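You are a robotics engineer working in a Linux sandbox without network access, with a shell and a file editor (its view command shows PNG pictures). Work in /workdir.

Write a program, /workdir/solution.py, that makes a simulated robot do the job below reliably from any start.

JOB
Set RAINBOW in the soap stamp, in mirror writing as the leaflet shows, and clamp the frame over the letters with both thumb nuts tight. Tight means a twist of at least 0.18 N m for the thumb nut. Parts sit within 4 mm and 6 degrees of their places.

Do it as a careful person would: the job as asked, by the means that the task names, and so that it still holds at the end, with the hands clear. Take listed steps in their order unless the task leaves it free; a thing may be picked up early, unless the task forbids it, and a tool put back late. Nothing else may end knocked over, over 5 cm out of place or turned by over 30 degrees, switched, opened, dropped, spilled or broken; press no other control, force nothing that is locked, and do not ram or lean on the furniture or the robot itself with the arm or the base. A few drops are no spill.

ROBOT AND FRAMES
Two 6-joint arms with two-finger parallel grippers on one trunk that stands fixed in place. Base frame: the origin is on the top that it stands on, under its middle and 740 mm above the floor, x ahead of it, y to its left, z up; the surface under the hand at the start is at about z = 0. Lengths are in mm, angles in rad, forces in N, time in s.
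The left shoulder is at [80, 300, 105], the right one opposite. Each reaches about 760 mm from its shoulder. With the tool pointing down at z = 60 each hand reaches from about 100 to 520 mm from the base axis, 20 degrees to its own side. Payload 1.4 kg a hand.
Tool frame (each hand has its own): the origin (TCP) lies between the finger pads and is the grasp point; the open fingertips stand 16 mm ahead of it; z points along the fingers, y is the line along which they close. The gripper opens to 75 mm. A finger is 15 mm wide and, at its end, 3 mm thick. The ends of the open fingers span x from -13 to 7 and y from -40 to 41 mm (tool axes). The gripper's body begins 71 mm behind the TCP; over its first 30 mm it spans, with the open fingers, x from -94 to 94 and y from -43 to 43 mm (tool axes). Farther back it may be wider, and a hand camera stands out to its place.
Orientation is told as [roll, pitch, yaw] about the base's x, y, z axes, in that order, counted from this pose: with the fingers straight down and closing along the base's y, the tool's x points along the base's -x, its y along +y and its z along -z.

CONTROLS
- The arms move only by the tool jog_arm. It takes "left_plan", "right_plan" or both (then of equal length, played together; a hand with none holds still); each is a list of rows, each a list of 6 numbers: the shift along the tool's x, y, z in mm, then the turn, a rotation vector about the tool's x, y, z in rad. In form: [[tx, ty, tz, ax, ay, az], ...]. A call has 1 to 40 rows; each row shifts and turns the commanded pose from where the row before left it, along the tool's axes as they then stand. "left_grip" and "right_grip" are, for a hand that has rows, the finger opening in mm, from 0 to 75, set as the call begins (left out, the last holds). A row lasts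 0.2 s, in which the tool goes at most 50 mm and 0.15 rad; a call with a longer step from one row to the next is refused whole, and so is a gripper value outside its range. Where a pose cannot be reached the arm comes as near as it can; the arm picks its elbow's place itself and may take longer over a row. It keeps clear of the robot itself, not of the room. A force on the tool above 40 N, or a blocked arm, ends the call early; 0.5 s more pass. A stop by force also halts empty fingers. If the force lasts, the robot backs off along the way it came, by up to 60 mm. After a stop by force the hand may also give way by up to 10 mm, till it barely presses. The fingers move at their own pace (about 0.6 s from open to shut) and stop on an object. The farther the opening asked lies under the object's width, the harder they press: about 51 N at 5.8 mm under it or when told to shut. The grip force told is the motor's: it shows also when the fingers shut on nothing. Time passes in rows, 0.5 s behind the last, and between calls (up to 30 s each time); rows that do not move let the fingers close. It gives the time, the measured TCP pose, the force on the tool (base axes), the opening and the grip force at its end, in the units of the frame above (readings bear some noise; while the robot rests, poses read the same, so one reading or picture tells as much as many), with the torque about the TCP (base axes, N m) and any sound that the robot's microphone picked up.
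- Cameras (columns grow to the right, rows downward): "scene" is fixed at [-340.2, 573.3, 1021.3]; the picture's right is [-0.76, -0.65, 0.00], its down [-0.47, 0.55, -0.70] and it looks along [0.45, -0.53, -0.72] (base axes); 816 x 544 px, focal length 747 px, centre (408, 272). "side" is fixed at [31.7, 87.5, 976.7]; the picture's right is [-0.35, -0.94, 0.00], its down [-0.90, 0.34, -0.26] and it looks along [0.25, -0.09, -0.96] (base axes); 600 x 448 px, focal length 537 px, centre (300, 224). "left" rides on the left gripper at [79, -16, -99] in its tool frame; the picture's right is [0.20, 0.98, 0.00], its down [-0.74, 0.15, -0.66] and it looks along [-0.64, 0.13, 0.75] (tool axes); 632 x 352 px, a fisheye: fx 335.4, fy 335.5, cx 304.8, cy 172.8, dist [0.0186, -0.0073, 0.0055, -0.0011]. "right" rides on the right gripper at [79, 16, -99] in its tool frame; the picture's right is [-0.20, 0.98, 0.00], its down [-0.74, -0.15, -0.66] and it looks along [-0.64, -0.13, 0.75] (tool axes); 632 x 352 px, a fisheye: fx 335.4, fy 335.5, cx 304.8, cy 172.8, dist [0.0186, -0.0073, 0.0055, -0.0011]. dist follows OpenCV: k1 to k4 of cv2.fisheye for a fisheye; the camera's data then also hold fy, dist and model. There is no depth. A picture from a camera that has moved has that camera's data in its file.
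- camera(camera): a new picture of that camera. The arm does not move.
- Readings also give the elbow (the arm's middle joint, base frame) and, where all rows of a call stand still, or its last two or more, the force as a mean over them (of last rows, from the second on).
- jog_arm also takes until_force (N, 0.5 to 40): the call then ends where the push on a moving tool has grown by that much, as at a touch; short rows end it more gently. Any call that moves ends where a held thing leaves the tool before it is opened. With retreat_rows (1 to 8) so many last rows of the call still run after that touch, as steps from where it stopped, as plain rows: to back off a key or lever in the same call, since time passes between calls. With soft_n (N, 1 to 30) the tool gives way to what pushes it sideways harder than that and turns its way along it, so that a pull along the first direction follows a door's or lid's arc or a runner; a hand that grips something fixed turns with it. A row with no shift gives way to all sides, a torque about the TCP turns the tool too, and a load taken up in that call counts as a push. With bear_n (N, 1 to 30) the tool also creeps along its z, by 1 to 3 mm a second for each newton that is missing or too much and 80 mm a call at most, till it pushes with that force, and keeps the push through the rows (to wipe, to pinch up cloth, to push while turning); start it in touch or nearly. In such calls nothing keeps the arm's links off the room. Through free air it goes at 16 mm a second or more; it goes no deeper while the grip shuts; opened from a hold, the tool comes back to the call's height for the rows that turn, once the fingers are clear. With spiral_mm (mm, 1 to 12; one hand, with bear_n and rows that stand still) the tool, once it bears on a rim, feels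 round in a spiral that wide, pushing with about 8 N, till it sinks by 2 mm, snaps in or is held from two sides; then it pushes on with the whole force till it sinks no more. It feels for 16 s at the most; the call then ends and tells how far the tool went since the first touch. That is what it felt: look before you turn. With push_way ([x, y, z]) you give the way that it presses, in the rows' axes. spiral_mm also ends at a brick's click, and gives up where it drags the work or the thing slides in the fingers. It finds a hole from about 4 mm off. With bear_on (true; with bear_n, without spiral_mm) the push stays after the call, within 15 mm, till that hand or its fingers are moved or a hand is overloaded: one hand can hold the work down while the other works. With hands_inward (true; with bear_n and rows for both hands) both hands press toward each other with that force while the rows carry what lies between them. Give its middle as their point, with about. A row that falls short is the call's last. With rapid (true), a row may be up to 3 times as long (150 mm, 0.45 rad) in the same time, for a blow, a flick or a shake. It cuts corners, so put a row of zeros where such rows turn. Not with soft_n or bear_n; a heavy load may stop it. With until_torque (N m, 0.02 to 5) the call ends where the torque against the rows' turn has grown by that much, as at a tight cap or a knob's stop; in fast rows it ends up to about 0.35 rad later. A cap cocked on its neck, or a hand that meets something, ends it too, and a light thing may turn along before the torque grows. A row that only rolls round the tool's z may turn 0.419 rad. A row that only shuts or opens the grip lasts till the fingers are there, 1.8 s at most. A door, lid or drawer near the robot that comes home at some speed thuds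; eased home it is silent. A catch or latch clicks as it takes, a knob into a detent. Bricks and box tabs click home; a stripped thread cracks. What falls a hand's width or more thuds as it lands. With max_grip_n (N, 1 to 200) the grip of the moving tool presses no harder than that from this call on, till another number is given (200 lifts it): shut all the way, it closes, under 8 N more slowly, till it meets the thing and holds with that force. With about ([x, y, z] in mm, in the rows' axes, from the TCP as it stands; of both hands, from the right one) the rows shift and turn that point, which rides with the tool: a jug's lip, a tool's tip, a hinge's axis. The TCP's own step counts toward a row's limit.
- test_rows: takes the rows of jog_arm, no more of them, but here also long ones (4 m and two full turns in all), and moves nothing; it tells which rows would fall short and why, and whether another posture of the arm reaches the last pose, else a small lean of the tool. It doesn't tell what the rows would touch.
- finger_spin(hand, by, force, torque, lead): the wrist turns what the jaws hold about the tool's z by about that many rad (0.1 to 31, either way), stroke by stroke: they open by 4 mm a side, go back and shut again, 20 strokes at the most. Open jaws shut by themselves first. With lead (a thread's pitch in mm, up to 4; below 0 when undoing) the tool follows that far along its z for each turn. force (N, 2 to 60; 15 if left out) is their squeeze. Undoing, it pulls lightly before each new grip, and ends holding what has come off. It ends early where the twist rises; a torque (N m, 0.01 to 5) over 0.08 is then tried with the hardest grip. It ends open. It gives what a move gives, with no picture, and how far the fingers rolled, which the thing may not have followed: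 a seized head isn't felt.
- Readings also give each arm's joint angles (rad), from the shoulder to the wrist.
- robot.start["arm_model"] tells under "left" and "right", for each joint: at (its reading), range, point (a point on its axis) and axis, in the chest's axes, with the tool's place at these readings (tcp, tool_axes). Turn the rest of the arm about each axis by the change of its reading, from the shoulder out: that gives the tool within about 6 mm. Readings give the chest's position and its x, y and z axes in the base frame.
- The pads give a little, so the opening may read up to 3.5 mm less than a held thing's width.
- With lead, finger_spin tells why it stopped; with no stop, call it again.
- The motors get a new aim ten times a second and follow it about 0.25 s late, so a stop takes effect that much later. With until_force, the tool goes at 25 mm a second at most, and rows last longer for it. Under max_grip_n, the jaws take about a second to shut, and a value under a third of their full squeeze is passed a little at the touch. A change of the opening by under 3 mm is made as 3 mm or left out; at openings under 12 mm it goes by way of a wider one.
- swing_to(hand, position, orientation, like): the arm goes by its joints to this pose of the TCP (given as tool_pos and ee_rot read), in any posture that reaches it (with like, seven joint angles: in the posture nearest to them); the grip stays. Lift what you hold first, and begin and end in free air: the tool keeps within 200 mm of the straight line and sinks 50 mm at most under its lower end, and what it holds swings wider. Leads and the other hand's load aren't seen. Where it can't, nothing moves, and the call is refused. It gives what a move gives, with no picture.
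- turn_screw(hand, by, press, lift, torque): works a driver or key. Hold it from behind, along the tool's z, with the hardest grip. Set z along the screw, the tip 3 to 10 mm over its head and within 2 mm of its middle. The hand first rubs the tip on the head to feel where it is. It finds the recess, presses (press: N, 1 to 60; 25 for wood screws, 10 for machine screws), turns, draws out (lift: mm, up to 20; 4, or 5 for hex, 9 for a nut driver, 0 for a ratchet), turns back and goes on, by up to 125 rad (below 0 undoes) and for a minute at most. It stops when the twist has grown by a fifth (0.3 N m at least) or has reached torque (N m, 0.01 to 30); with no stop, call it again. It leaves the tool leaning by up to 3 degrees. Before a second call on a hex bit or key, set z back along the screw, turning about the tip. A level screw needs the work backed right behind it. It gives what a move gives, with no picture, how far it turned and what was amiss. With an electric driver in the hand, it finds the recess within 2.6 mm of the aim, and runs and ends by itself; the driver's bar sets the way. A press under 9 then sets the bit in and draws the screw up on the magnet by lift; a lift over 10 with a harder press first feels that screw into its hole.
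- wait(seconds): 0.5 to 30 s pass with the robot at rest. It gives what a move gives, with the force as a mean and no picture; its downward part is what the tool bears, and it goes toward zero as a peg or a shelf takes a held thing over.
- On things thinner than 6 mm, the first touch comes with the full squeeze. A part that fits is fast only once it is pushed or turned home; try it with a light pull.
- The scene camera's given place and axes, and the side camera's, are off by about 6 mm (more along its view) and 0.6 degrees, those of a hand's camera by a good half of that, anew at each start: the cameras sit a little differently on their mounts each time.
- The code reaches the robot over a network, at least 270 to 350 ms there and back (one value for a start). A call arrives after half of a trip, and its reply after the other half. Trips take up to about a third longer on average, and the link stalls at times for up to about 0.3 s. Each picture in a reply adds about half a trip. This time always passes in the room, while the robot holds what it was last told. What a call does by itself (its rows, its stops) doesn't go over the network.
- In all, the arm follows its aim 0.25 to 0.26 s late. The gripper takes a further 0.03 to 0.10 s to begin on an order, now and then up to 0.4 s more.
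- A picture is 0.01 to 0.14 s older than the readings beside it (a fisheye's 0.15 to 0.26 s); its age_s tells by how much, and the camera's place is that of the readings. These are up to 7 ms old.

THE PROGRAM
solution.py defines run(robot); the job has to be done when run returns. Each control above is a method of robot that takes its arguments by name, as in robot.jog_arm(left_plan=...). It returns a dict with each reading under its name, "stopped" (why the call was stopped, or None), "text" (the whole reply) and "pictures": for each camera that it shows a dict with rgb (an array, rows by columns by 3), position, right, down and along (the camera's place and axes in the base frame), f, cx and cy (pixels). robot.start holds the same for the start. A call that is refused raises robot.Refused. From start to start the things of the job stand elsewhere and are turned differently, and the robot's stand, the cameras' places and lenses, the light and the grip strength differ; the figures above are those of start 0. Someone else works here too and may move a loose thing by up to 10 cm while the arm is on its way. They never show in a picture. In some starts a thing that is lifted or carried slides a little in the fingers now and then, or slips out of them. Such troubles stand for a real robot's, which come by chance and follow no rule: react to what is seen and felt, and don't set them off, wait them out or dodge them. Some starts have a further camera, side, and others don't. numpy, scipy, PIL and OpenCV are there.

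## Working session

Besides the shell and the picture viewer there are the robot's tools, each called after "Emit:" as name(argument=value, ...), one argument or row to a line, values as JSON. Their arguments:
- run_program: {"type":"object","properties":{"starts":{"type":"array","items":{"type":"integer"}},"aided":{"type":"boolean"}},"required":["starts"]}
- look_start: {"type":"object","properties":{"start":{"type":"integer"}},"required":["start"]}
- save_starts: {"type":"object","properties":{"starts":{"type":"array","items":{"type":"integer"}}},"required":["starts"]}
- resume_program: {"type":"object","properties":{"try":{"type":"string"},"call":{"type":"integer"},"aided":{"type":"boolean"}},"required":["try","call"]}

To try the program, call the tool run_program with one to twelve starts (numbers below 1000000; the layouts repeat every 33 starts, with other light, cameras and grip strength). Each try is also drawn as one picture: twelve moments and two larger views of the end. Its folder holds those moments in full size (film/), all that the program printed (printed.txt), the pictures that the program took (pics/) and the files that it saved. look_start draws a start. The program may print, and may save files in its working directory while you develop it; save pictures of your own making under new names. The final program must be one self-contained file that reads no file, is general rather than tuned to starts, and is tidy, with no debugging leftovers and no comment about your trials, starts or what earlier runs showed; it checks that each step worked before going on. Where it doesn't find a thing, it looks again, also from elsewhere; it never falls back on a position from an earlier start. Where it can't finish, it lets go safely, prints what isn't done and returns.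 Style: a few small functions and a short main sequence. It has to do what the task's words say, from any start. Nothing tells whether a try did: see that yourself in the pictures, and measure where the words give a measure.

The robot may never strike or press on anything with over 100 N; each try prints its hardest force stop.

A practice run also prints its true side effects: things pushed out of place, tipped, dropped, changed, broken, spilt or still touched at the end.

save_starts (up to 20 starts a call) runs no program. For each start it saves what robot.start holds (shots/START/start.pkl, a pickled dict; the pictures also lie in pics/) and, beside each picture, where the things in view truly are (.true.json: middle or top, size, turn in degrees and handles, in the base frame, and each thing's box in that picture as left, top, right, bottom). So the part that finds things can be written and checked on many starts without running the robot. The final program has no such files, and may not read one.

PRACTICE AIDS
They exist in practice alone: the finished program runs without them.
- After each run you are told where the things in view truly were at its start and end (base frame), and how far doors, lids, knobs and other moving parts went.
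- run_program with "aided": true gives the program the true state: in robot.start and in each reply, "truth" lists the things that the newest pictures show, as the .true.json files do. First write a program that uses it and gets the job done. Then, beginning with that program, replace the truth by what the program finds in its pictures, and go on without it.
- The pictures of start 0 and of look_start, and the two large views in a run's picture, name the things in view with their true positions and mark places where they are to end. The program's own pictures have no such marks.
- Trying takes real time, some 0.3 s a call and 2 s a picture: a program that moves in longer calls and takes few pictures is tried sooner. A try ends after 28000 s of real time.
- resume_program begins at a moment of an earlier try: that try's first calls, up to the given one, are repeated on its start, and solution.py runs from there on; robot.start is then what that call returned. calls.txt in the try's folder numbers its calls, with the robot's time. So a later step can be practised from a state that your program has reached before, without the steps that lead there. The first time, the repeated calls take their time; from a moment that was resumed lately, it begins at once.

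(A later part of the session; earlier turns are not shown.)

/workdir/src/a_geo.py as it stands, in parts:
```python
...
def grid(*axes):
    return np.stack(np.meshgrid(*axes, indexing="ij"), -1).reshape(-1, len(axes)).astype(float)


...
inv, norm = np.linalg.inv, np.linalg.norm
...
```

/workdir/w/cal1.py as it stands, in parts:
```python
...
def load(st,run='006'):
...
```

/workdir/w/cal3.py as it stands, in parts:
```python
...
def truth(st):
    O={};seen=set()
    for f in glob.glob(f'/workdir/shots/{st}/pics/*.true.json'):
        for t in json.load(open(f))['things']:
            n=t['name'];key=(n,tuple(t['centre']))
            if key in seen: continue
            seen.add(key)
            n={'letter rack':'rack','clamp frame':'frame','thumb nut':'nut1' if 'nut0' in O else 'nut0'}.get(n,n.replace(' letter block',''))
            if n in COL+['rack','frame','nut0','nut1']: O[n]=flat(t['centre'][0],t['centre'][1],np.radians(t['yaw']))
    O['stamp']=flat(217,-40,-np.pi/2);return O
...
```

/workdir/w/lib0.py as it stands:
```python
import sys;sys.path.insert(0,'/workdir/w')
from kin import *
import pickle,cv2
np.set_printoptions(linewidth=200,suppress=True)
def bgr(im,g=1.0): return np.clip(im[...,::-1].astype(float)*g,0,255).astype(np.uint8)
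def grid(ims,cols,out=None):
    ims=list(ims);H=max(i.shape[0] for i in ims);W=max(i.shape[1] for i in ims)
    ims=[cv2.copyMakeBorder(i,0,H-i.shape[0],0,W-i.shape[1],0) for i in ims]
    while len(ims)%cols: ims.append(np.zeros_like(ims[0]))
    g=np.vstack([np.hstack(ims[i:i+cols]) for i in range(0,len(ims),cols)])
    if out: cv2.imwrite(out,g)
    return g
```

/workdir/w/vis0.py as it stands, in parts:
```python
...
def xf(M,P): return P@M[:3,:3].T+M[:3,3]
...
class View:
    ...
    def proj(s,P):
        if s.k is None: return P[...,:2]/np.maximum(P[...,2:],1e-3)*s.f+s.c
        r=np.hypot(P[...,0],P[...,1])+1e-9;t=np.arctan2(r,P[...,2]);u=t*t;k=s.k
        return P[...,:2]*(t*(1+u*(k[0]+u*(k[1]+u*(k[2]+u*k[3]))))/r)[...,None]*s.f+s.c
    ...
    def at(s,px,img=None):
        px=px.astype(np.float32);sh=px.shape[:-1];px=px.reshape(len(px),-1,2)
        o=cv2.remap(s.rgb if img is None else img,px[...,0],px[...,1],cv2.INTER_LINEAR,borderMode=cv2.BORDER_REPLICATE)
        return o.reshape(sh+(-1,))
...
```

```bash
cd /workdir; head -54 runs/008_start10/printed.txt | cut -c1-110
```

```text
move     [ 0.3 -2.3 -3.3] eq [-6.  5.  9. -6.  0. -3.] lag [ -3. -22.   8. -13.  20. -12.] [1.4, 4.1, 0.5] 8.9
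wait     [ 0.4 -2.5 -3.4] eq [-6.  6.  9. -6.  1. -5.] lag [ -3. -23.   8. -13.  19. -10.] [1.6, 3.8, 1.0] 10.
dither   [-0.2 -0.2 -1.4] eq [-0.  6. -0.  0. -1.  1.] lag [ 0. -6.  0. -0.  1. -1.] [0.5, 0.9, 0.0] 16.1
move     [-0.1 -1.8 -0.4] eq [-4. -4.  7. -2. -2. -1.] lag [ -5.  21. -24.  21. -18.  16.] [-3.0, -3.6, -1.9] 
wait     [-0.  -1.7 -0.2] eq [-4. -1.  3.  2. -2.  0.] lag [ -5.  18. -20.  17. -18.  15.] [-3.5, -3.9, -1.8] 
fix      [-0.   0.4 -0.1] eq [ 2. -1.  2. -3.  3.  0.] lag [  7.  18. -19. -14.   7.   7.] [-1.0, -3.0, -0.8] 
fix      [-0.2 -1.6  0.1] eq [-3. -2.  2.  3. -2. -1.] lag [ -6.  19. -19.  16. -18.   1.] [-2.8, -2.3, -1.3] 
fix      [ 0.4  0.8 -0.1] eq [ 2. -1.  1. -4.  2. -0.] lag [  7.  18. -18. -15.   8.  11.] [-1.8, -2.7, -0.5] 
move     [-0.3  0.6 -1.3] eq [ 1.  7. -1. -1. -3. -1.] lag [  8. -24.  18. -18.  23.  16.] [2.0, 2.2, 1.3] 26.
wait     [-0.3  0.5 -1.4] eq [ 2.  5.  1. -2. -1. -2.] lag [  7. -22.  16. -17.  21.  17.] [2.1, 2.6, 1.3] 28.
dither   [-0.3 -0.1 -1.5] eq [ 1.  3.  3. -3. -1. -3.] lag [-1. -3. -3.  3.  1.  3.] [0.4, -0.1, -0.2] 33.8
move     [ 0.3 -0.6 -0.5] eq [-4.  0.  1. -0. -4. -5.] lag [ -5.  17. -18.  19. -16.  20.] [-2.8, -3.4, -0.9] 
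wait     [ 0.4 -0.5 -0.4] eq [-5. -0.  1. -1. -5. -3.] lag [ -4.  17. -18.  20. -15.  18.] [-2.6, -3.2, -1.1] 
fix      [-0.4  0.8 -0. ] eq [ 2.  2. -3.  1. -1.  1.] lag [  7.  15. -14.  18.  21.  14.] [-0.9, -2.7, -1.4] 
fix      [ 0.9 -1.2 -0.3] eq [-4. -1.  2. -1.  1. -0.] lag [ -5. -15.  15.   3.  19.  -1.] [0.7, 3.4, 0.1] 40.
fix      [-0.7  0.1 -0.1] eq [ 2.  2. -1.  2.  1.  1.] lag [  7.  -8. -16.  17.   2.  -1.] [0.1, -2.0, -2.2] 4
move     [-0.6  0.2 -1.8] eq [ 1.  8. -2.  3. -3. -3.] lag [  8.   9. -15.  16.  23.  18.] [-1.4, -3.4, -2.2] 
wait     [-0.5  0.3 -1.7] eq [ 1.  9. -3.  3. -3. -3.] lag [  8.   8. -14.  16.  23.  18.] [-0.5, -3.5, -1.9] 
dither   [-0.3 -0.7 -2.9] eq [ 0.  9.  3.  0.  1. -2.] lag [-0. -9. -3. -0. -1.  2.] [-0.2, -1.0, -0.6] 51.4
move     [-0.7 -2.6 -3.3] eq [-8.  5.  9. -2. -6. -4.] lag [ -1. -22.   8.  21. -14. -11.] [1.8, 3.2, -0.3] 53
wait     [-0.8 -2.6 -3.3] eq [-8.  5. 10. -2. -6. -4.] lag [ -1. -22.   7.  21. -14. -11.] [1.6, 2.4, 0.5] 55.
fix      [-1.2 -1.9 -2.3] eq [-1.  5.  6.  2.  1. -2.] lag [ 10. -22. -23.  17.  19.  17.] [0.6, 0.3, -2.6] 57
fix      [ 1.   0.7 -0.9] eq [-2.  7. -4. -1. -2. -1.] lag [ 11. -24. -13. -10.   2.  16.] [-0.1, -1.8, -1.8] 
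fix      [-0.4 -0.6 -1.6] eq [-0.  5.  2.  0.  0. -1.] lag [  9. -22.  15.   2.  20.  16.] [3.1, 2.1, 0.8] 59.
move     [1.  0.4 0.3] eq [-5.  3. -4.  2. -5. -9.] lag [ 14. -20.  21. -21. -15.  24.] [2.6, 2.1, 1.1] 61.7
wait     [0.9 0.5 0.2] eq [-5.  3. -4.  1. -7. -7.] lag [ 14. -20.  21. -20. -13.  22.] [3.5, 1.1, 1.3] 63.5
dither   [-0.4 -0.6 -1.6] eq [ 0.  3.  4. -2.  1. -2.] lag [-0. -3. -4.  2. -1.  2.] [0.0, -0.7, 0.4] 68.9
move     [-0.5  0.1 -2. ] eq [-1.  1.  7. -7. -3.  1.] lag [ -8.  16. -24.  26. -17. -16.] [-3.5, -3.1, -2.4] 
wait     [-0.3  0.2 -1.9] eq [-1.  1.  6. -7. -3.  1.] lag [ -8.  16. -23.  26. -17. -16.] [-2.5, -2.6, -2.5] 
fix      [-0.1  0.4 -0.2] eq [ 3.  1. -1. -0.  3.  0.] lag [  2.  -6. -16.  19.  17. -15.] [-1.4, -1.1, -1.0] 
fix      [ 0.1  0.2 -0.1] eq [-2.  1. -1.  0. -4. -1.] lag [ -7. -18.  -7.  19. -16. -14.] [-0.3, 0.9, -2.0] 7
fix      [-0.4  0.5  0.1] eq [ 4. -1.  0. -0.  2.  1.] lag [  5. -16.   4.  17.  18.  -4.] [1.5, 1.7, 0.2] 76.
move     [-0.7  1.  -0.1] eq [ 4.  2. -2.  0.  0. -2.] lag [  5.  15. -15.  19.  20.  17.] [-1.3, -3.5, -2.2] 
wait     [-0.7  1.1  0. ] eq [ 4.  2. -3.  1.  0. -0.] lag [  5.  15. -14.  18.  20.  15.] [-1.1, -3.6, -1.7] 
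dither   [-0.2 -1.  -1.4] eq [-1.  3.  3.  1. -1. -1.] lag [ 1. -3. -3. -1.  1.  1.] [-0.3, -1.3, -1.6] 86.4
move     [ 1.2 -2.1 -3. ] eq [-8.  6.  6. -3. -1. -7.] lag [ -1. -23.  11. -16.  21.  22.] [2.2, 4.0, 0.6] 88.
wait     [ 1.3 -2.2 -3. ] eq [-9.  6.  6. -3. -1. -6.] lag [ -0. -23.  11. -16.  21.  21.] [2.8, 4.0, 1.4] 90.
fix      [-0.7 -1.3 -2.2] eq [1. 8. 2. 3. 3. 4.] lag [  8. -25. -19.  16.  17.  11.] [1.6, -0.6, -3.1] 91.7
fix      [ 0.8  0.6 -2. ] eq [-3.  7.  0. -5. -2. -2.] lag [  2. -24. -17. -14. -18. -13.] [0.2, -0.3, -2.3] 9
fix      [ 0.1 -0.1 -1.6] eq [-0.  7. -0. -0.  1.  1.] lag [  9. -24. -17.  19.  19.  11.] [1.4, 1.1, -1.7] 94
move     [ 0.2 -1.   0.9] eq [-4. -7.  5. -2. -6. -5.] lag [ 13.  24. -22.  21. -14. -10.] [-2.0, -4.8, -1.2] 
wait     [ 0.2 -0.7  1. ] eq [-4. -8.  5. -3. -5. -6.] lag [ 13.  25. -22.  22. -15.  -9.] [-2.8, -4.7, -2.4] 
dither   [ 0.2 -0.1 -1.2] eq [-1.  3.  1. -2. -2. -2.] lag [ 1. -3. -1.  2.  2.  2.] [0.0, -1.5, -0.1] 104.0
move     [-0.7 -1.4 -1.1] eq [-5.  8. -4.  9. -6.  4.] lag [ -4. -25.  21.  10. -14. -19.] [1.8, 3.3, 0.7] 106
wait     [-0.8 -1.6 -1.1] eq [-6.  7. -3.  9. -6.  4.] lag [ -3. -24.  20.  10. -14. -19.] [2.8, 3.2, 0.8] 107
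fix      [-0.3 -0.4 -0.6] eq [ 0.  7. -4.  7.  1. -2.] lag [  9. -24.  21. -26.  19. -13.] [1.8, 2.6, 1.2] 109
fix      [-0.2 -0.7 -0.7] eq [-1.  5. -3.  5. -1. -1.] lag [  2. -22.  20. -24.  12.  16.] [2.8, 2.1, 1.3] 110
fix      [-0.5 -0.5 -0.7] eq [ 1.  6. -3.  6.  0. -1.] lag [  8. -23.  20. -25.  20.  16.] [1.9, 2.0, 0.8] 112
(1,0,0)  [-0.1 -1.8 -1.1] eq [-4.  2.  3.  2.  0.  1.] lag [ -5. -19.  14. -21.  15.  -6.] [1.1, 2.4, 1.2] 113
(1,0,0)  [-0.9  1.3  0.6] eq [ 6.  2. -5.  4.  1.  3.] lag [  3. -15. -12. -23.  11. -18.] [-0.1, -0.6, -2.2] 
(1,0,0)  [-1.  -0.1  0.2] eq [ 1. -2.  2.  1. -2.  3.] lag [-10.  -7.  11. -20.  -6. -18.] [1.7, 2.0, 0.5] 116
(1,0,0)  [2.  1.3 0.9] eq [-3.  4. -9.  0.  1.  2.] lag [ -6.  13.  -8. -19.  19. -17.] [-3.2, -2.2, -0.9] 117
(1,0,0)  [-0.4 -1.1 -0.5] eq [-1. -1.  4.  1. -0. -3.] lag [ -4.  -4.  13. -13.  12. -12.] [0.9, 1.8, 1.0] 119
(-1,0,0) [-0.3  0.6  0. ] eq [ 3.  2. -3.  2.  1.  1.] lag [  6. -19.   3. -21.  12.  14.] [0.2, 0.0, -0.4] 12
```

```bash
cd /workdir/w; cat > t.py <<'E'
from vis0 import *
import json
names=['red letter','orange letter','yellow letter','green letter','teal letter','blue letter','purple letter','thumb nut']
rows=[]
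for st in range(0,40,2):
  S=pickle.load(open(f'../shots/{st}/start.pkl','rb'));row=[]
  for cam in ('scene','side'):
    tr=json.load(open(f'../shots/{st}/pics/000_{cam}.true.json'))['things'];im=cv2.copyMakeBorder(bgr(S['pictures'][cam]['rgb']),30,30,30,30,0)
    for n in names:
        t=[x for x in tr if x['name'].startswith(n)]
        if not t: row.append(np.zeros((76,95,3),np.uint8));continue
        b=t[0]['box'];x=(b[0]+b[2])//2+30;y=(b[1]+b[3])//2+30
        row.append(cv2.resize(im[y-16:y+16,x-20:x+20],(95,76),interpolation=cv2.INTER_CUBIC))
  rows.append(np.hstack(row))
cv2.imwrite('a.png',np.vstack(rows))
E
python t.py
```

```text
Traceback (most recent call last):
  File "/workdir/w/t.py", line 12, in <module>
    b=t[0]['box'];x=(b[0]+b[2])//2+30;y=(b[1]+b[3])//2+30
      ~~~~^^^^^^^
KeyError: 'box'
```

View /workdir/w/a.png

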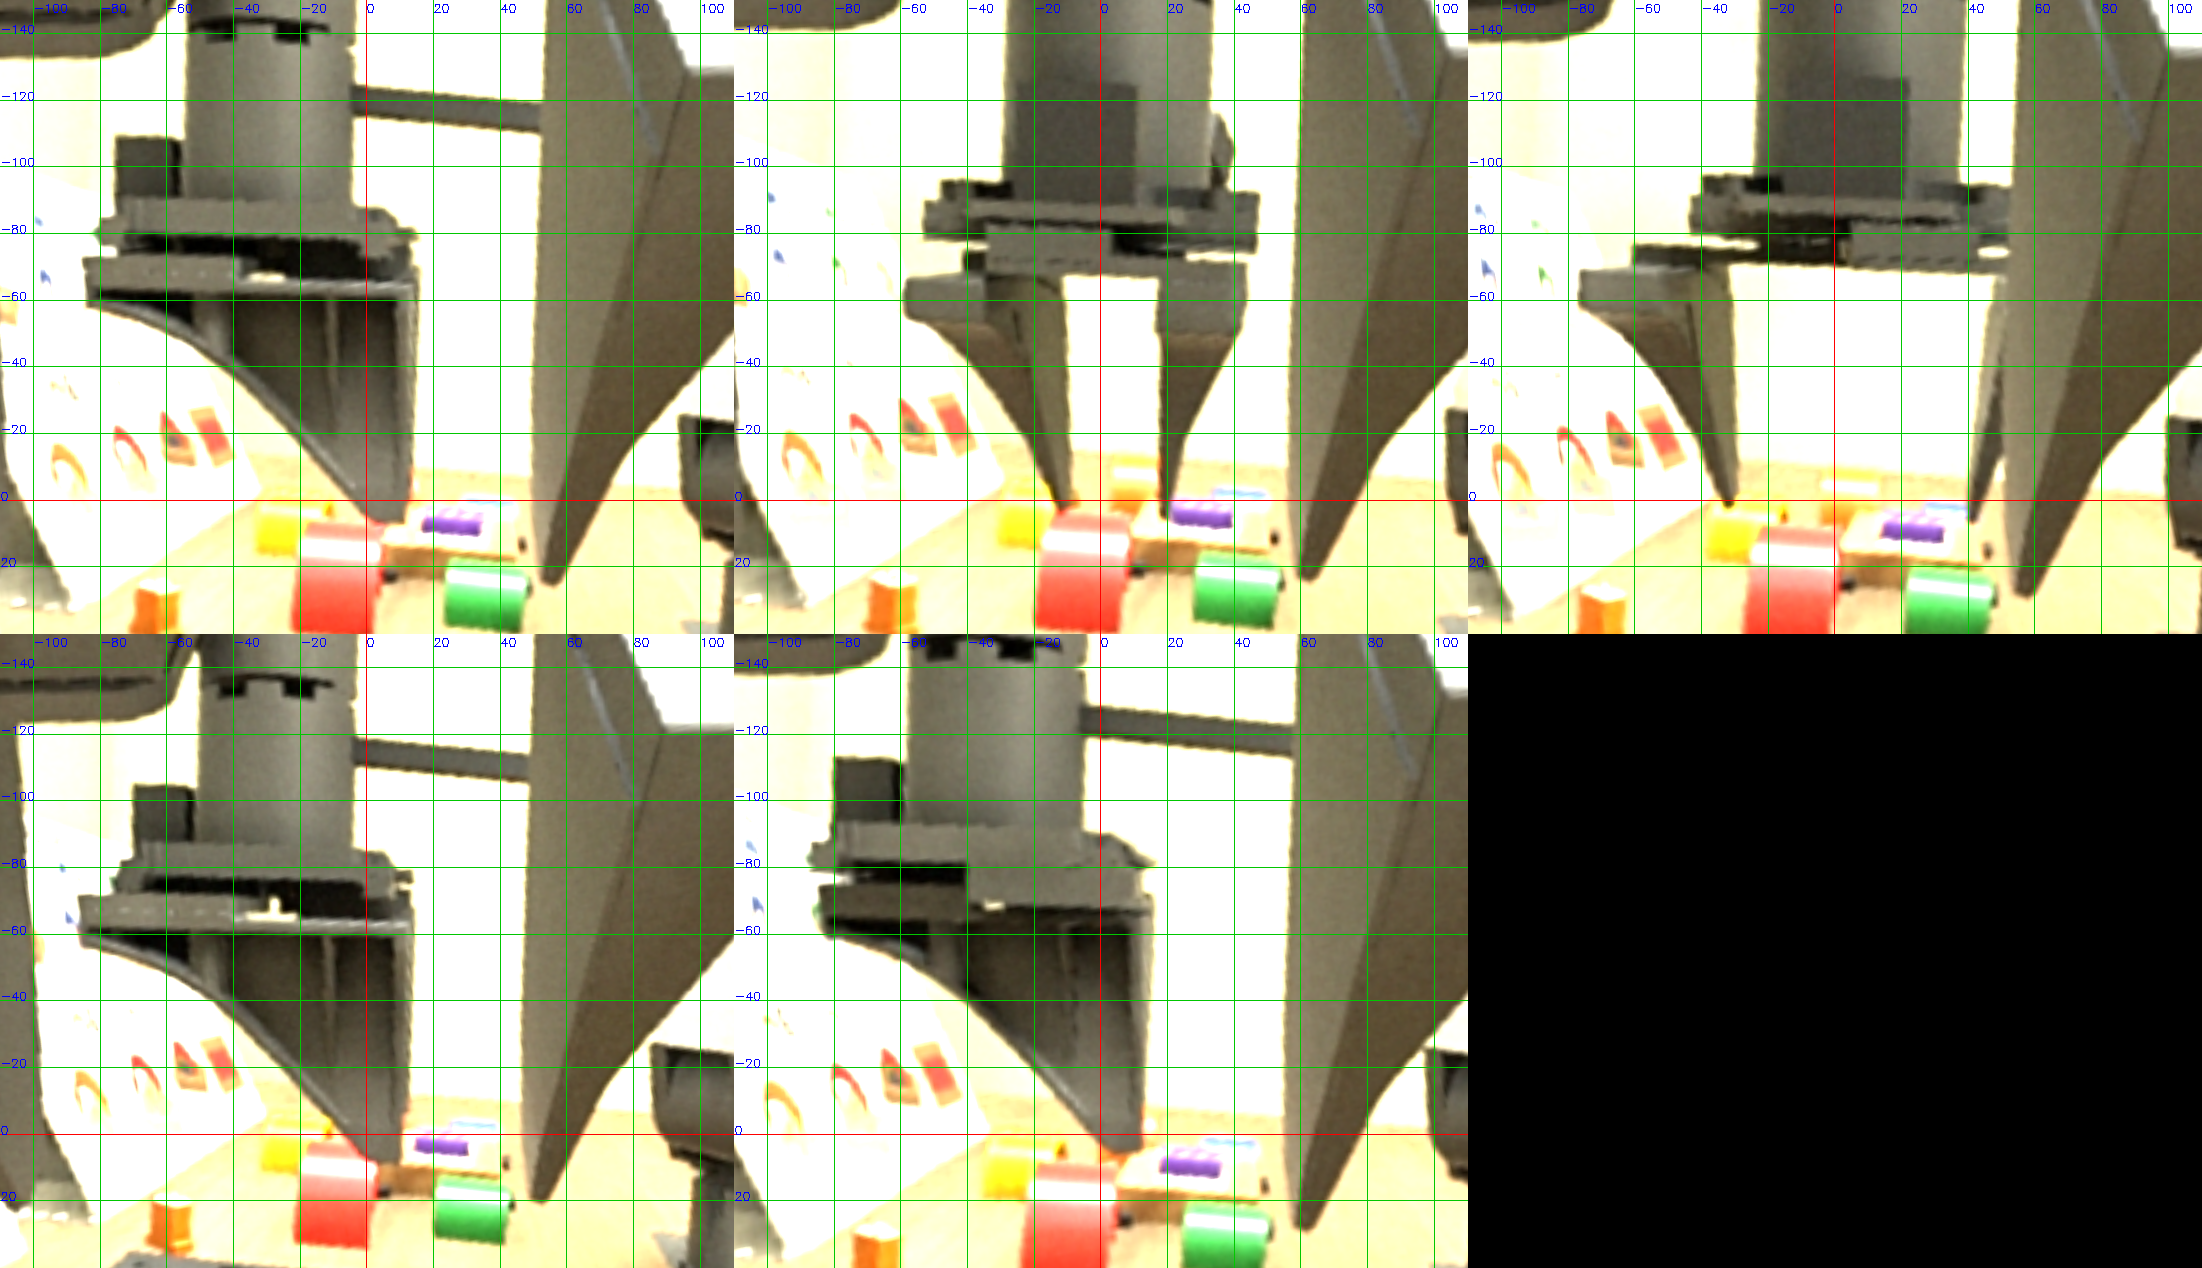

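```bash
cd /workdir/w; sed -i "s/if x\['name'\].startswith(n)\]/if x['name'].startswith(n) and 'box' in x]/" t.py; python t.py && echo ok
```

```text
ok
```

View /workdir/w/a.png

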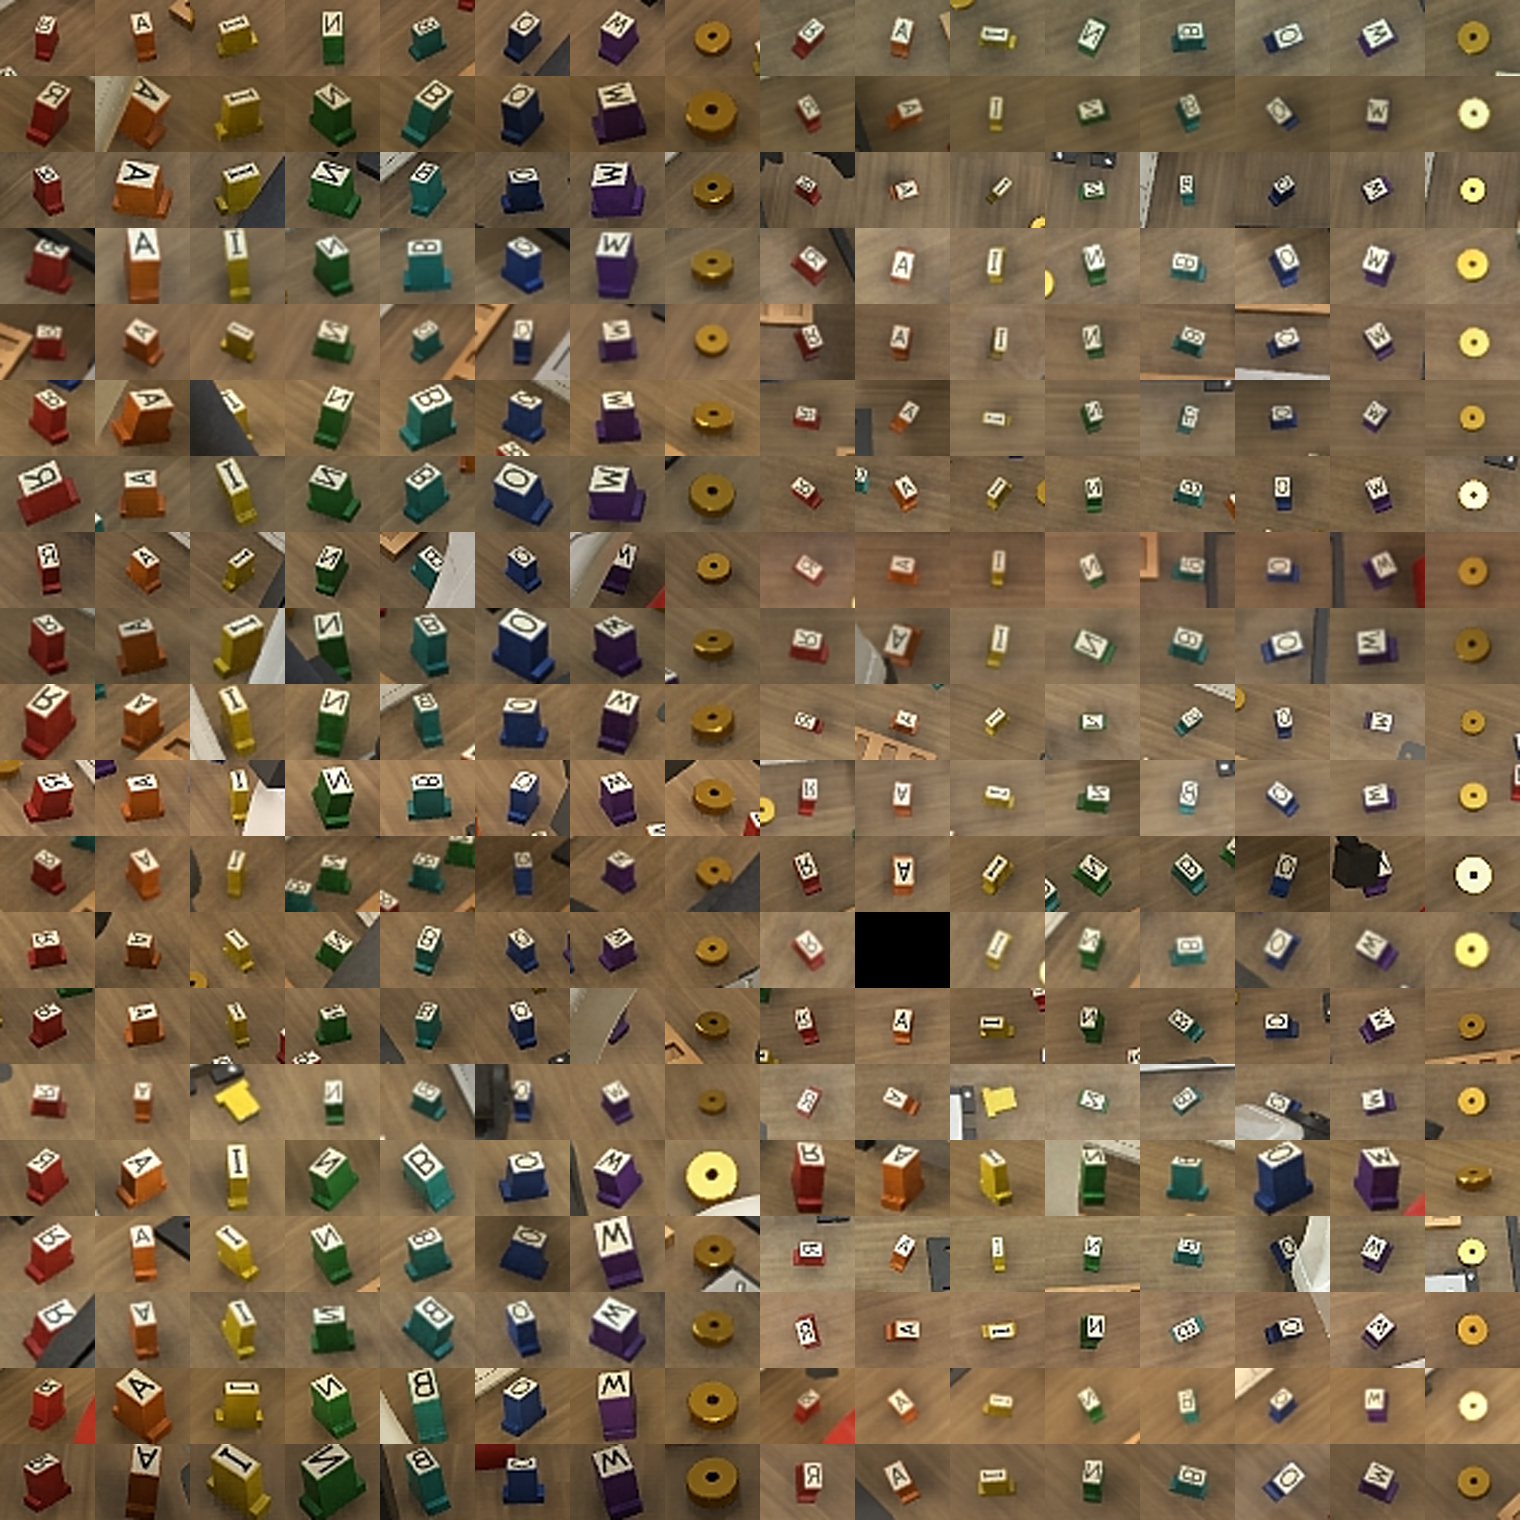

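```bash
cd /workdir/w; cat > t.py <<'E'
from vis0 import *
import json
names=['red letter','orange letter','yellow letter','green letter','teal letter','blue letter','purple letter','thumb nut','letter rack']
cols=[(0,0,255),(0,140,255),(0,230,230),(0,200,0),(200,200,0),(255,50,0),(200,0,160),(255,255,255),(150,150,255)]
ims=[]
for cams in (('scene',),('side',),('left','right')):
 im=np.zeros((700,700,3),np.uint8);tabs=[]
 def put(c,col):
    c=c/c.sum(-1,keepdims=True);u=(c[:,0]-c[:,1])/2**.5;w=(c[:,0]+c[:,1]-2*c[:,2])/6**.5
    im[np.clip(400-w*700,0,699).astype(int),np.clip(300+u*700,0,699).astype(int)]=col
 for st in range(0,40):
  S=pickle.load(open(f'../shots/{st}/start.pkl','rb'))
  for cam in cams:
    v=View(S['pictures'][cam]);tr=json.load(open(f'../shots/{st}/pics/000_{cam}.true.json'))['things']
    g=np.stack(np.meshgrid(np.arange(30,440,8),np.arange(-450,450,8),[0]),-1).reshape(-1,3).astype(float)
    px=v.proj(xf(inv(v.pose),g));px=px[(px>0).all(1)&(px<[v.w,v.h]).all(1)]
    rgb=cv2.GaussianBlur(v.rgb,(0,0),.6)
    c=v.at(px,rgb);c=c[(c[:,0]>1.15*c[:,2])&(c[:,0]>c[:,1])&(c[:,0]<2.4*c[:,2])&(c.sum(1)>90)];tab=np.median(c,0);tabs.append(tab)
    k=np.array([125,98,68])/tab
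    put(c[::20]*k,(90,90,90))
    for t in tr:
      for n,col in zip(names,cols):
        if t['name'].startswith(n) and 'box' in t:
            b=t['box'];c=rgb[b[1]:b[3],b[0]:b[2]].reshape(-1,3)*k+1
            if len(c)<20: continue
            d=np.linalg.norm(c/c.sum(1)[:,None]-np.array([125,98,68])/291,axis=1)+(c.max(1)-c.min(1))/c.sum(1)*.5
            c=c[d>np.percentile(d,85)];put(c[::max(1,len(c)//15)],col)
 for t in np.arange(-.5,.6,.1):
    cv2.putText(im,f'{t:.1f}',(int(300+t*700),690),0,.4,(255,255,255));cv2.putText(im,f'{t:.1f}',(0,int(400-t*700)),0,.4,(255,255,255))
 ims.append(im);tabs=np.array(tabs);print(cams,tabs.mean(0),np.percentile(tabs.sum(1),[0,50,100]),np.percentile(tabs[:,0]/tabs[:,1],[0,50,100]),np.percentile(tabs[:,2]/tabs[:,1],[0,50,100]))
grid(ims,3,'a.png')
E
python t.py
```

```text
('scene',) [124.46836 100.52255  70.48383] [224.00450134 294.23934937 354.52716064] [1.16445279 1.24681479 1.30514801] [0.61855745 0.70111969 0.75666326]
('side',) [126.548294 104.97919   77.29141 ] [222.43927002 300.61607361 364.44390869] [1.12101328 1.20758766 1.30469549] [0.67221999 0.73750964 0.80776644]
('left', 'right') [126.39191 103.03031  72.599  ] [221.75119019 292.17433167 387.27822876] [1.11785245 1.22524869 1.37422025] [0.61836666 0.70682806 0.74898916]
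```

View /workdir/w/a.png

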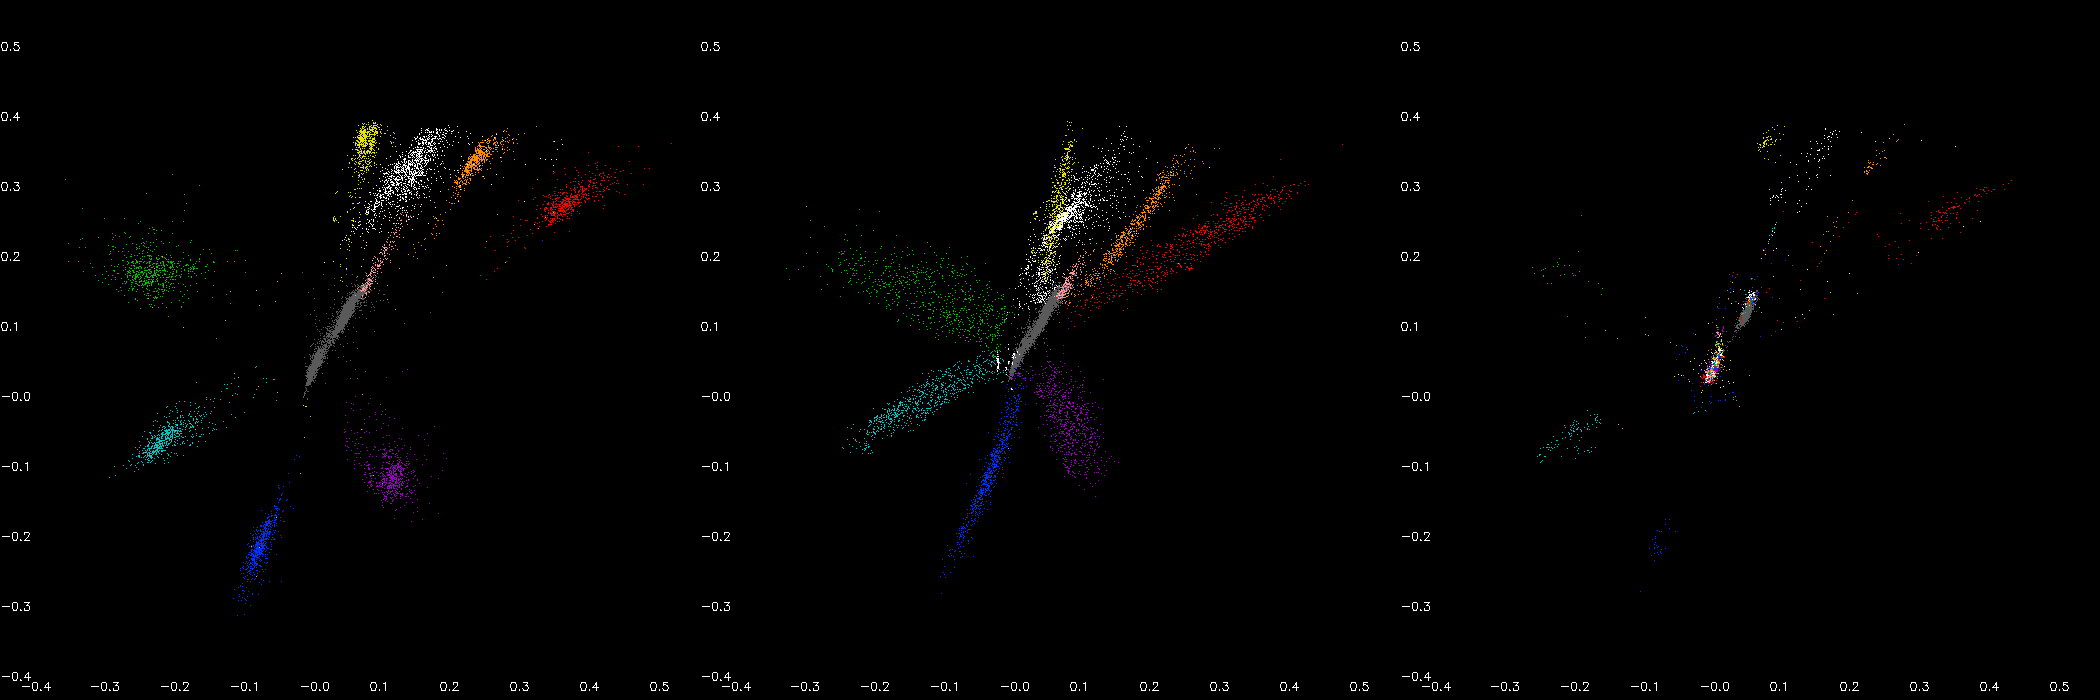

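```bash
cd /workdir/w; cat > truth.py <<'E'
import json,glob,numpy as np
def truth(st):
    out={}
    for f in sorted(glob.glob(f'/workdir/shots/{st}/pics/*.true.json')):
        for t in json.load(open(f))['things']:
            n=t['name']
            if n=='thumb nut': n+=' %d'%t['centre'][1]
            out.setdefault(n,t)
    return out
E
cat > t.py <<'E'
from vis0 import *
from truth import truth
def dist(p,t):
    a=np.radians(t['yaw']);d=np.array(p[:2])-t['centre'][:2];l=np.abs([d@[np.cos(a),np.sin(a)],d@[-np.sin(a),np.cos(a)]])-np.array(t['size'][:2])/2
    return np.linalg.norm(np.maximum(l,0))
print({k:v['size'] for k,v in truth(2).items()})
ims=[]
for st in range(33):
    t=truth(st);o=[]
    for n,a in t.items():
        if 'block' in n or 'nut' in n or 'frame' in n:
            for m,b in t.items():
                if m==n: continue
                d=dist(a['centre'],b)
                if d<(85 if ('leaflet' in m or 'arch' in m or 'mould' in m) else 24): o.append(f"{n.split()[0]}~{''.join(x[:3] for x in m.split())}:{d:.0f}")
    print(st,' '.join(o))
E
python t.py
```

```text
{'red letter block': [13.0, 28.0, 29.0], 'orange letter block': [14.0, 28.0, 29.0], 'yellow letter block': [10.0, 28.0, 29.0], 'green letter block': [14.0, 28.0, 29.0], 'teal letter block': [13.0, 28.0, 29.0], 'blue letter block': [14.0, 28.0, 29.0], 'purple letter block': [17.0, 28.0, 29.0], 'clamp frame': [204.0, 40.0, 8.0], 'thumb nut -12': [26.0, 25.0, 12.0], 'thumb nut 99': [26.0, 25.0, 12.0], 'red soap arch': [92.0, 45.0, 54.0], 'stamp leaflet': [420.0, 193.0, 265.0], 'letter rack': [216.0, 44.0, 12.0], 'green soap arch': [50.0, 45.0, 33.0], 'rainbow leaflet': [420.0, 193.0, 265.0], 'soap stamp body': [210.0, 44.0, 40.0]}
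0 red~stalea:57 teal~stalea:75 clamp~redsoaarc:67
1 yellow~stalea:56 thumb~stalea:52
2 red~stalea:47 orange~redsoaarc:46 orange~railea:82 yellow~stalea:71 teal~stalea:66
3 red~redsoaarc:47 red~railea:66
4 red~redsoaarc:75 red~stalea:56 teal~stalea:39 blue~redsoaarc:79 blue~gresoaarc:73 thumb~stalea:48
5 red~stalea:54 teal~stalea:53 blue~redsoaarc:39 blue~gresoaarc:82
6 green~stalea:58 teal~stalea:56 blue~stalea:84 purple~stalea:74 clamp~redsoaarc:46 thumb~stalea:54
7 red~letrac:18 teal~redsoaarc:41 teal~gresoaarc:44
8 red~letrac:17 teal~stalea:55 thumb~stalea:61
9 red~clafra:14 red~redsoaarc:25 orange~stalea:35 clamp~redsoaarc:82
10 orange~redsoaarc:71 orange~railea:58 clamp~redsoaarc:84
11 red~stalea:66 yellow~clafra:0 teal~gresoaarc:73 purple~clafra:21 purple~stalea:66 purple~railea:85 clamp~yelletblo:2
12 orange~stalea:69 green~stalea:75 teal~stalea:65 purple~stalea:79 clamp~redsoaarc:72
13 red~stalea:44 green~stalea:54 clamp~redsoaarc:65
14 teal~clafra:16 purple~redsoaarc:32 clamp~tealetblo:23 clamp~redsoaarc:84
15 yellow~letrac:15 green~redsoaarc:40 green~railea:81 teal~letrac:22 clamp~redsoaarc:84
16 red~stalea:53 teal~stalea:68 blue~clafra:22
17 purple~stalea:73 clamp~redsoaarc:79 clamp~gresoaarc:84
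18 orange~letrac:20
19 red~stalea:46 yellow~stalea:75
20 red~stalea:38 green~stalea:81 clamp~redsoaarc:70 thumb~stalea:47
21 purple~letrac:20 clamp~redsoaarc:84
22 red~stalea:78 green~stalea:68 teal~stalea:68 blue~stalea:50 purple~redsoaarc:46 clamp~redsoaarc:84
23 blue~gresoaarc:47 clamp~redsoaarc:76
24 green~stalea:41
25 blue~redsoaarc:38 blue~railea:79 clamp~redsoaarc:80
26 purple~redsoaarc:57 purple~gresoaarc:63 thumb~stalea:54
27 orange~redsoaarc:48 orange~railea:68 teal~redsoaarc:56 teal~gresoaarc:84 blue~stalea:38
28 
29 red~letrac:23 green~stalea:53 teal~letrac:15 purple~stalea:76 clamp~redsoaarc:73
30 red~redsoaarc:49 red~gresoaarc:75 green~stalea:52 teal~stalea:78 purple~redsoaarc:48
31 orange~clafra:18
32 blue~gresoaarc:49 clamp~redsoaarc:84
```

```bash
cd /workdir/w; python - <<'E'
from truth import truth
s={}
for st in range(33):
    for k,v in truth(st).items():
        if 'arch' in k or 'mould' in k: s.setdefault(k,[]).append((v['size'],v['centre'],v['yaw']))
for k,v in s.items(): print(k,v[0],v[-1])
E
cat > t.py <<'E'
from vis0 import *
ims=[]
for st in (10,):
  L=pickle.load(open(f'../runs/006_start{st}/log.pkl','rb'))
  for r in L:
    if 'right_tool_pos' in r: last=r
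    if r.get('pictures') and r['tag']=='finger':
        h=r['hand'];print(h,last[h+'_opening'])
        if h=='right' or len(ims)==4:
            im=(255*(r['pictures'][h]['rgb']/255.)**.55).astype(np.uint8)
            ims.append(cv2.resize(bgr(im)[90:,60:560],None,fx=2,fy=2,interpolation=cv2.INTER_CUBIC))
grid(ims[:4],2,'a.png')
E
python t.py
```

```text
red soap arch ([92.0, 45.0, 54.0], [298.0, -442.0, 27.0], -86.0) ([92.0, 45.0, 54.0], [298.0, -342.0, 27.0], -86.0)
green soap arch ([50.0, 45.0, 33.0], [213.0, -458.0, 17.0], -94.0) ([50.0, 45.0, 33.0], [213.0, -358.0, 17.0], -94.0)
yellow soap arch ([64.0, 45.0, 40.0], [355.0, -600.0, 20.0], -93.0) ([64.0, 45.0, 40.0], [355.0, -500.0, 20.0], -93.0)
rainbow mould ([140.0, 92.0, 39.0], [240.0, -400.0, 20.0], -90.0) ([140.0, 92.0, 39.0], [240.0, -500.0, 20.0], -90.0)
orange soap arch ([78.0, 45.0, 47.0], [300.0, -455.0, 24.0], -87.0) ([78.0, 45.0, 47.0], [300.0, -455.0, 24.0], -87.0)
right 74.9
right 49.9
right 25.0
right 0.0
right 74.9
left 74.9
left 49.9
left 25.0
left 0.0
left 74.9
```

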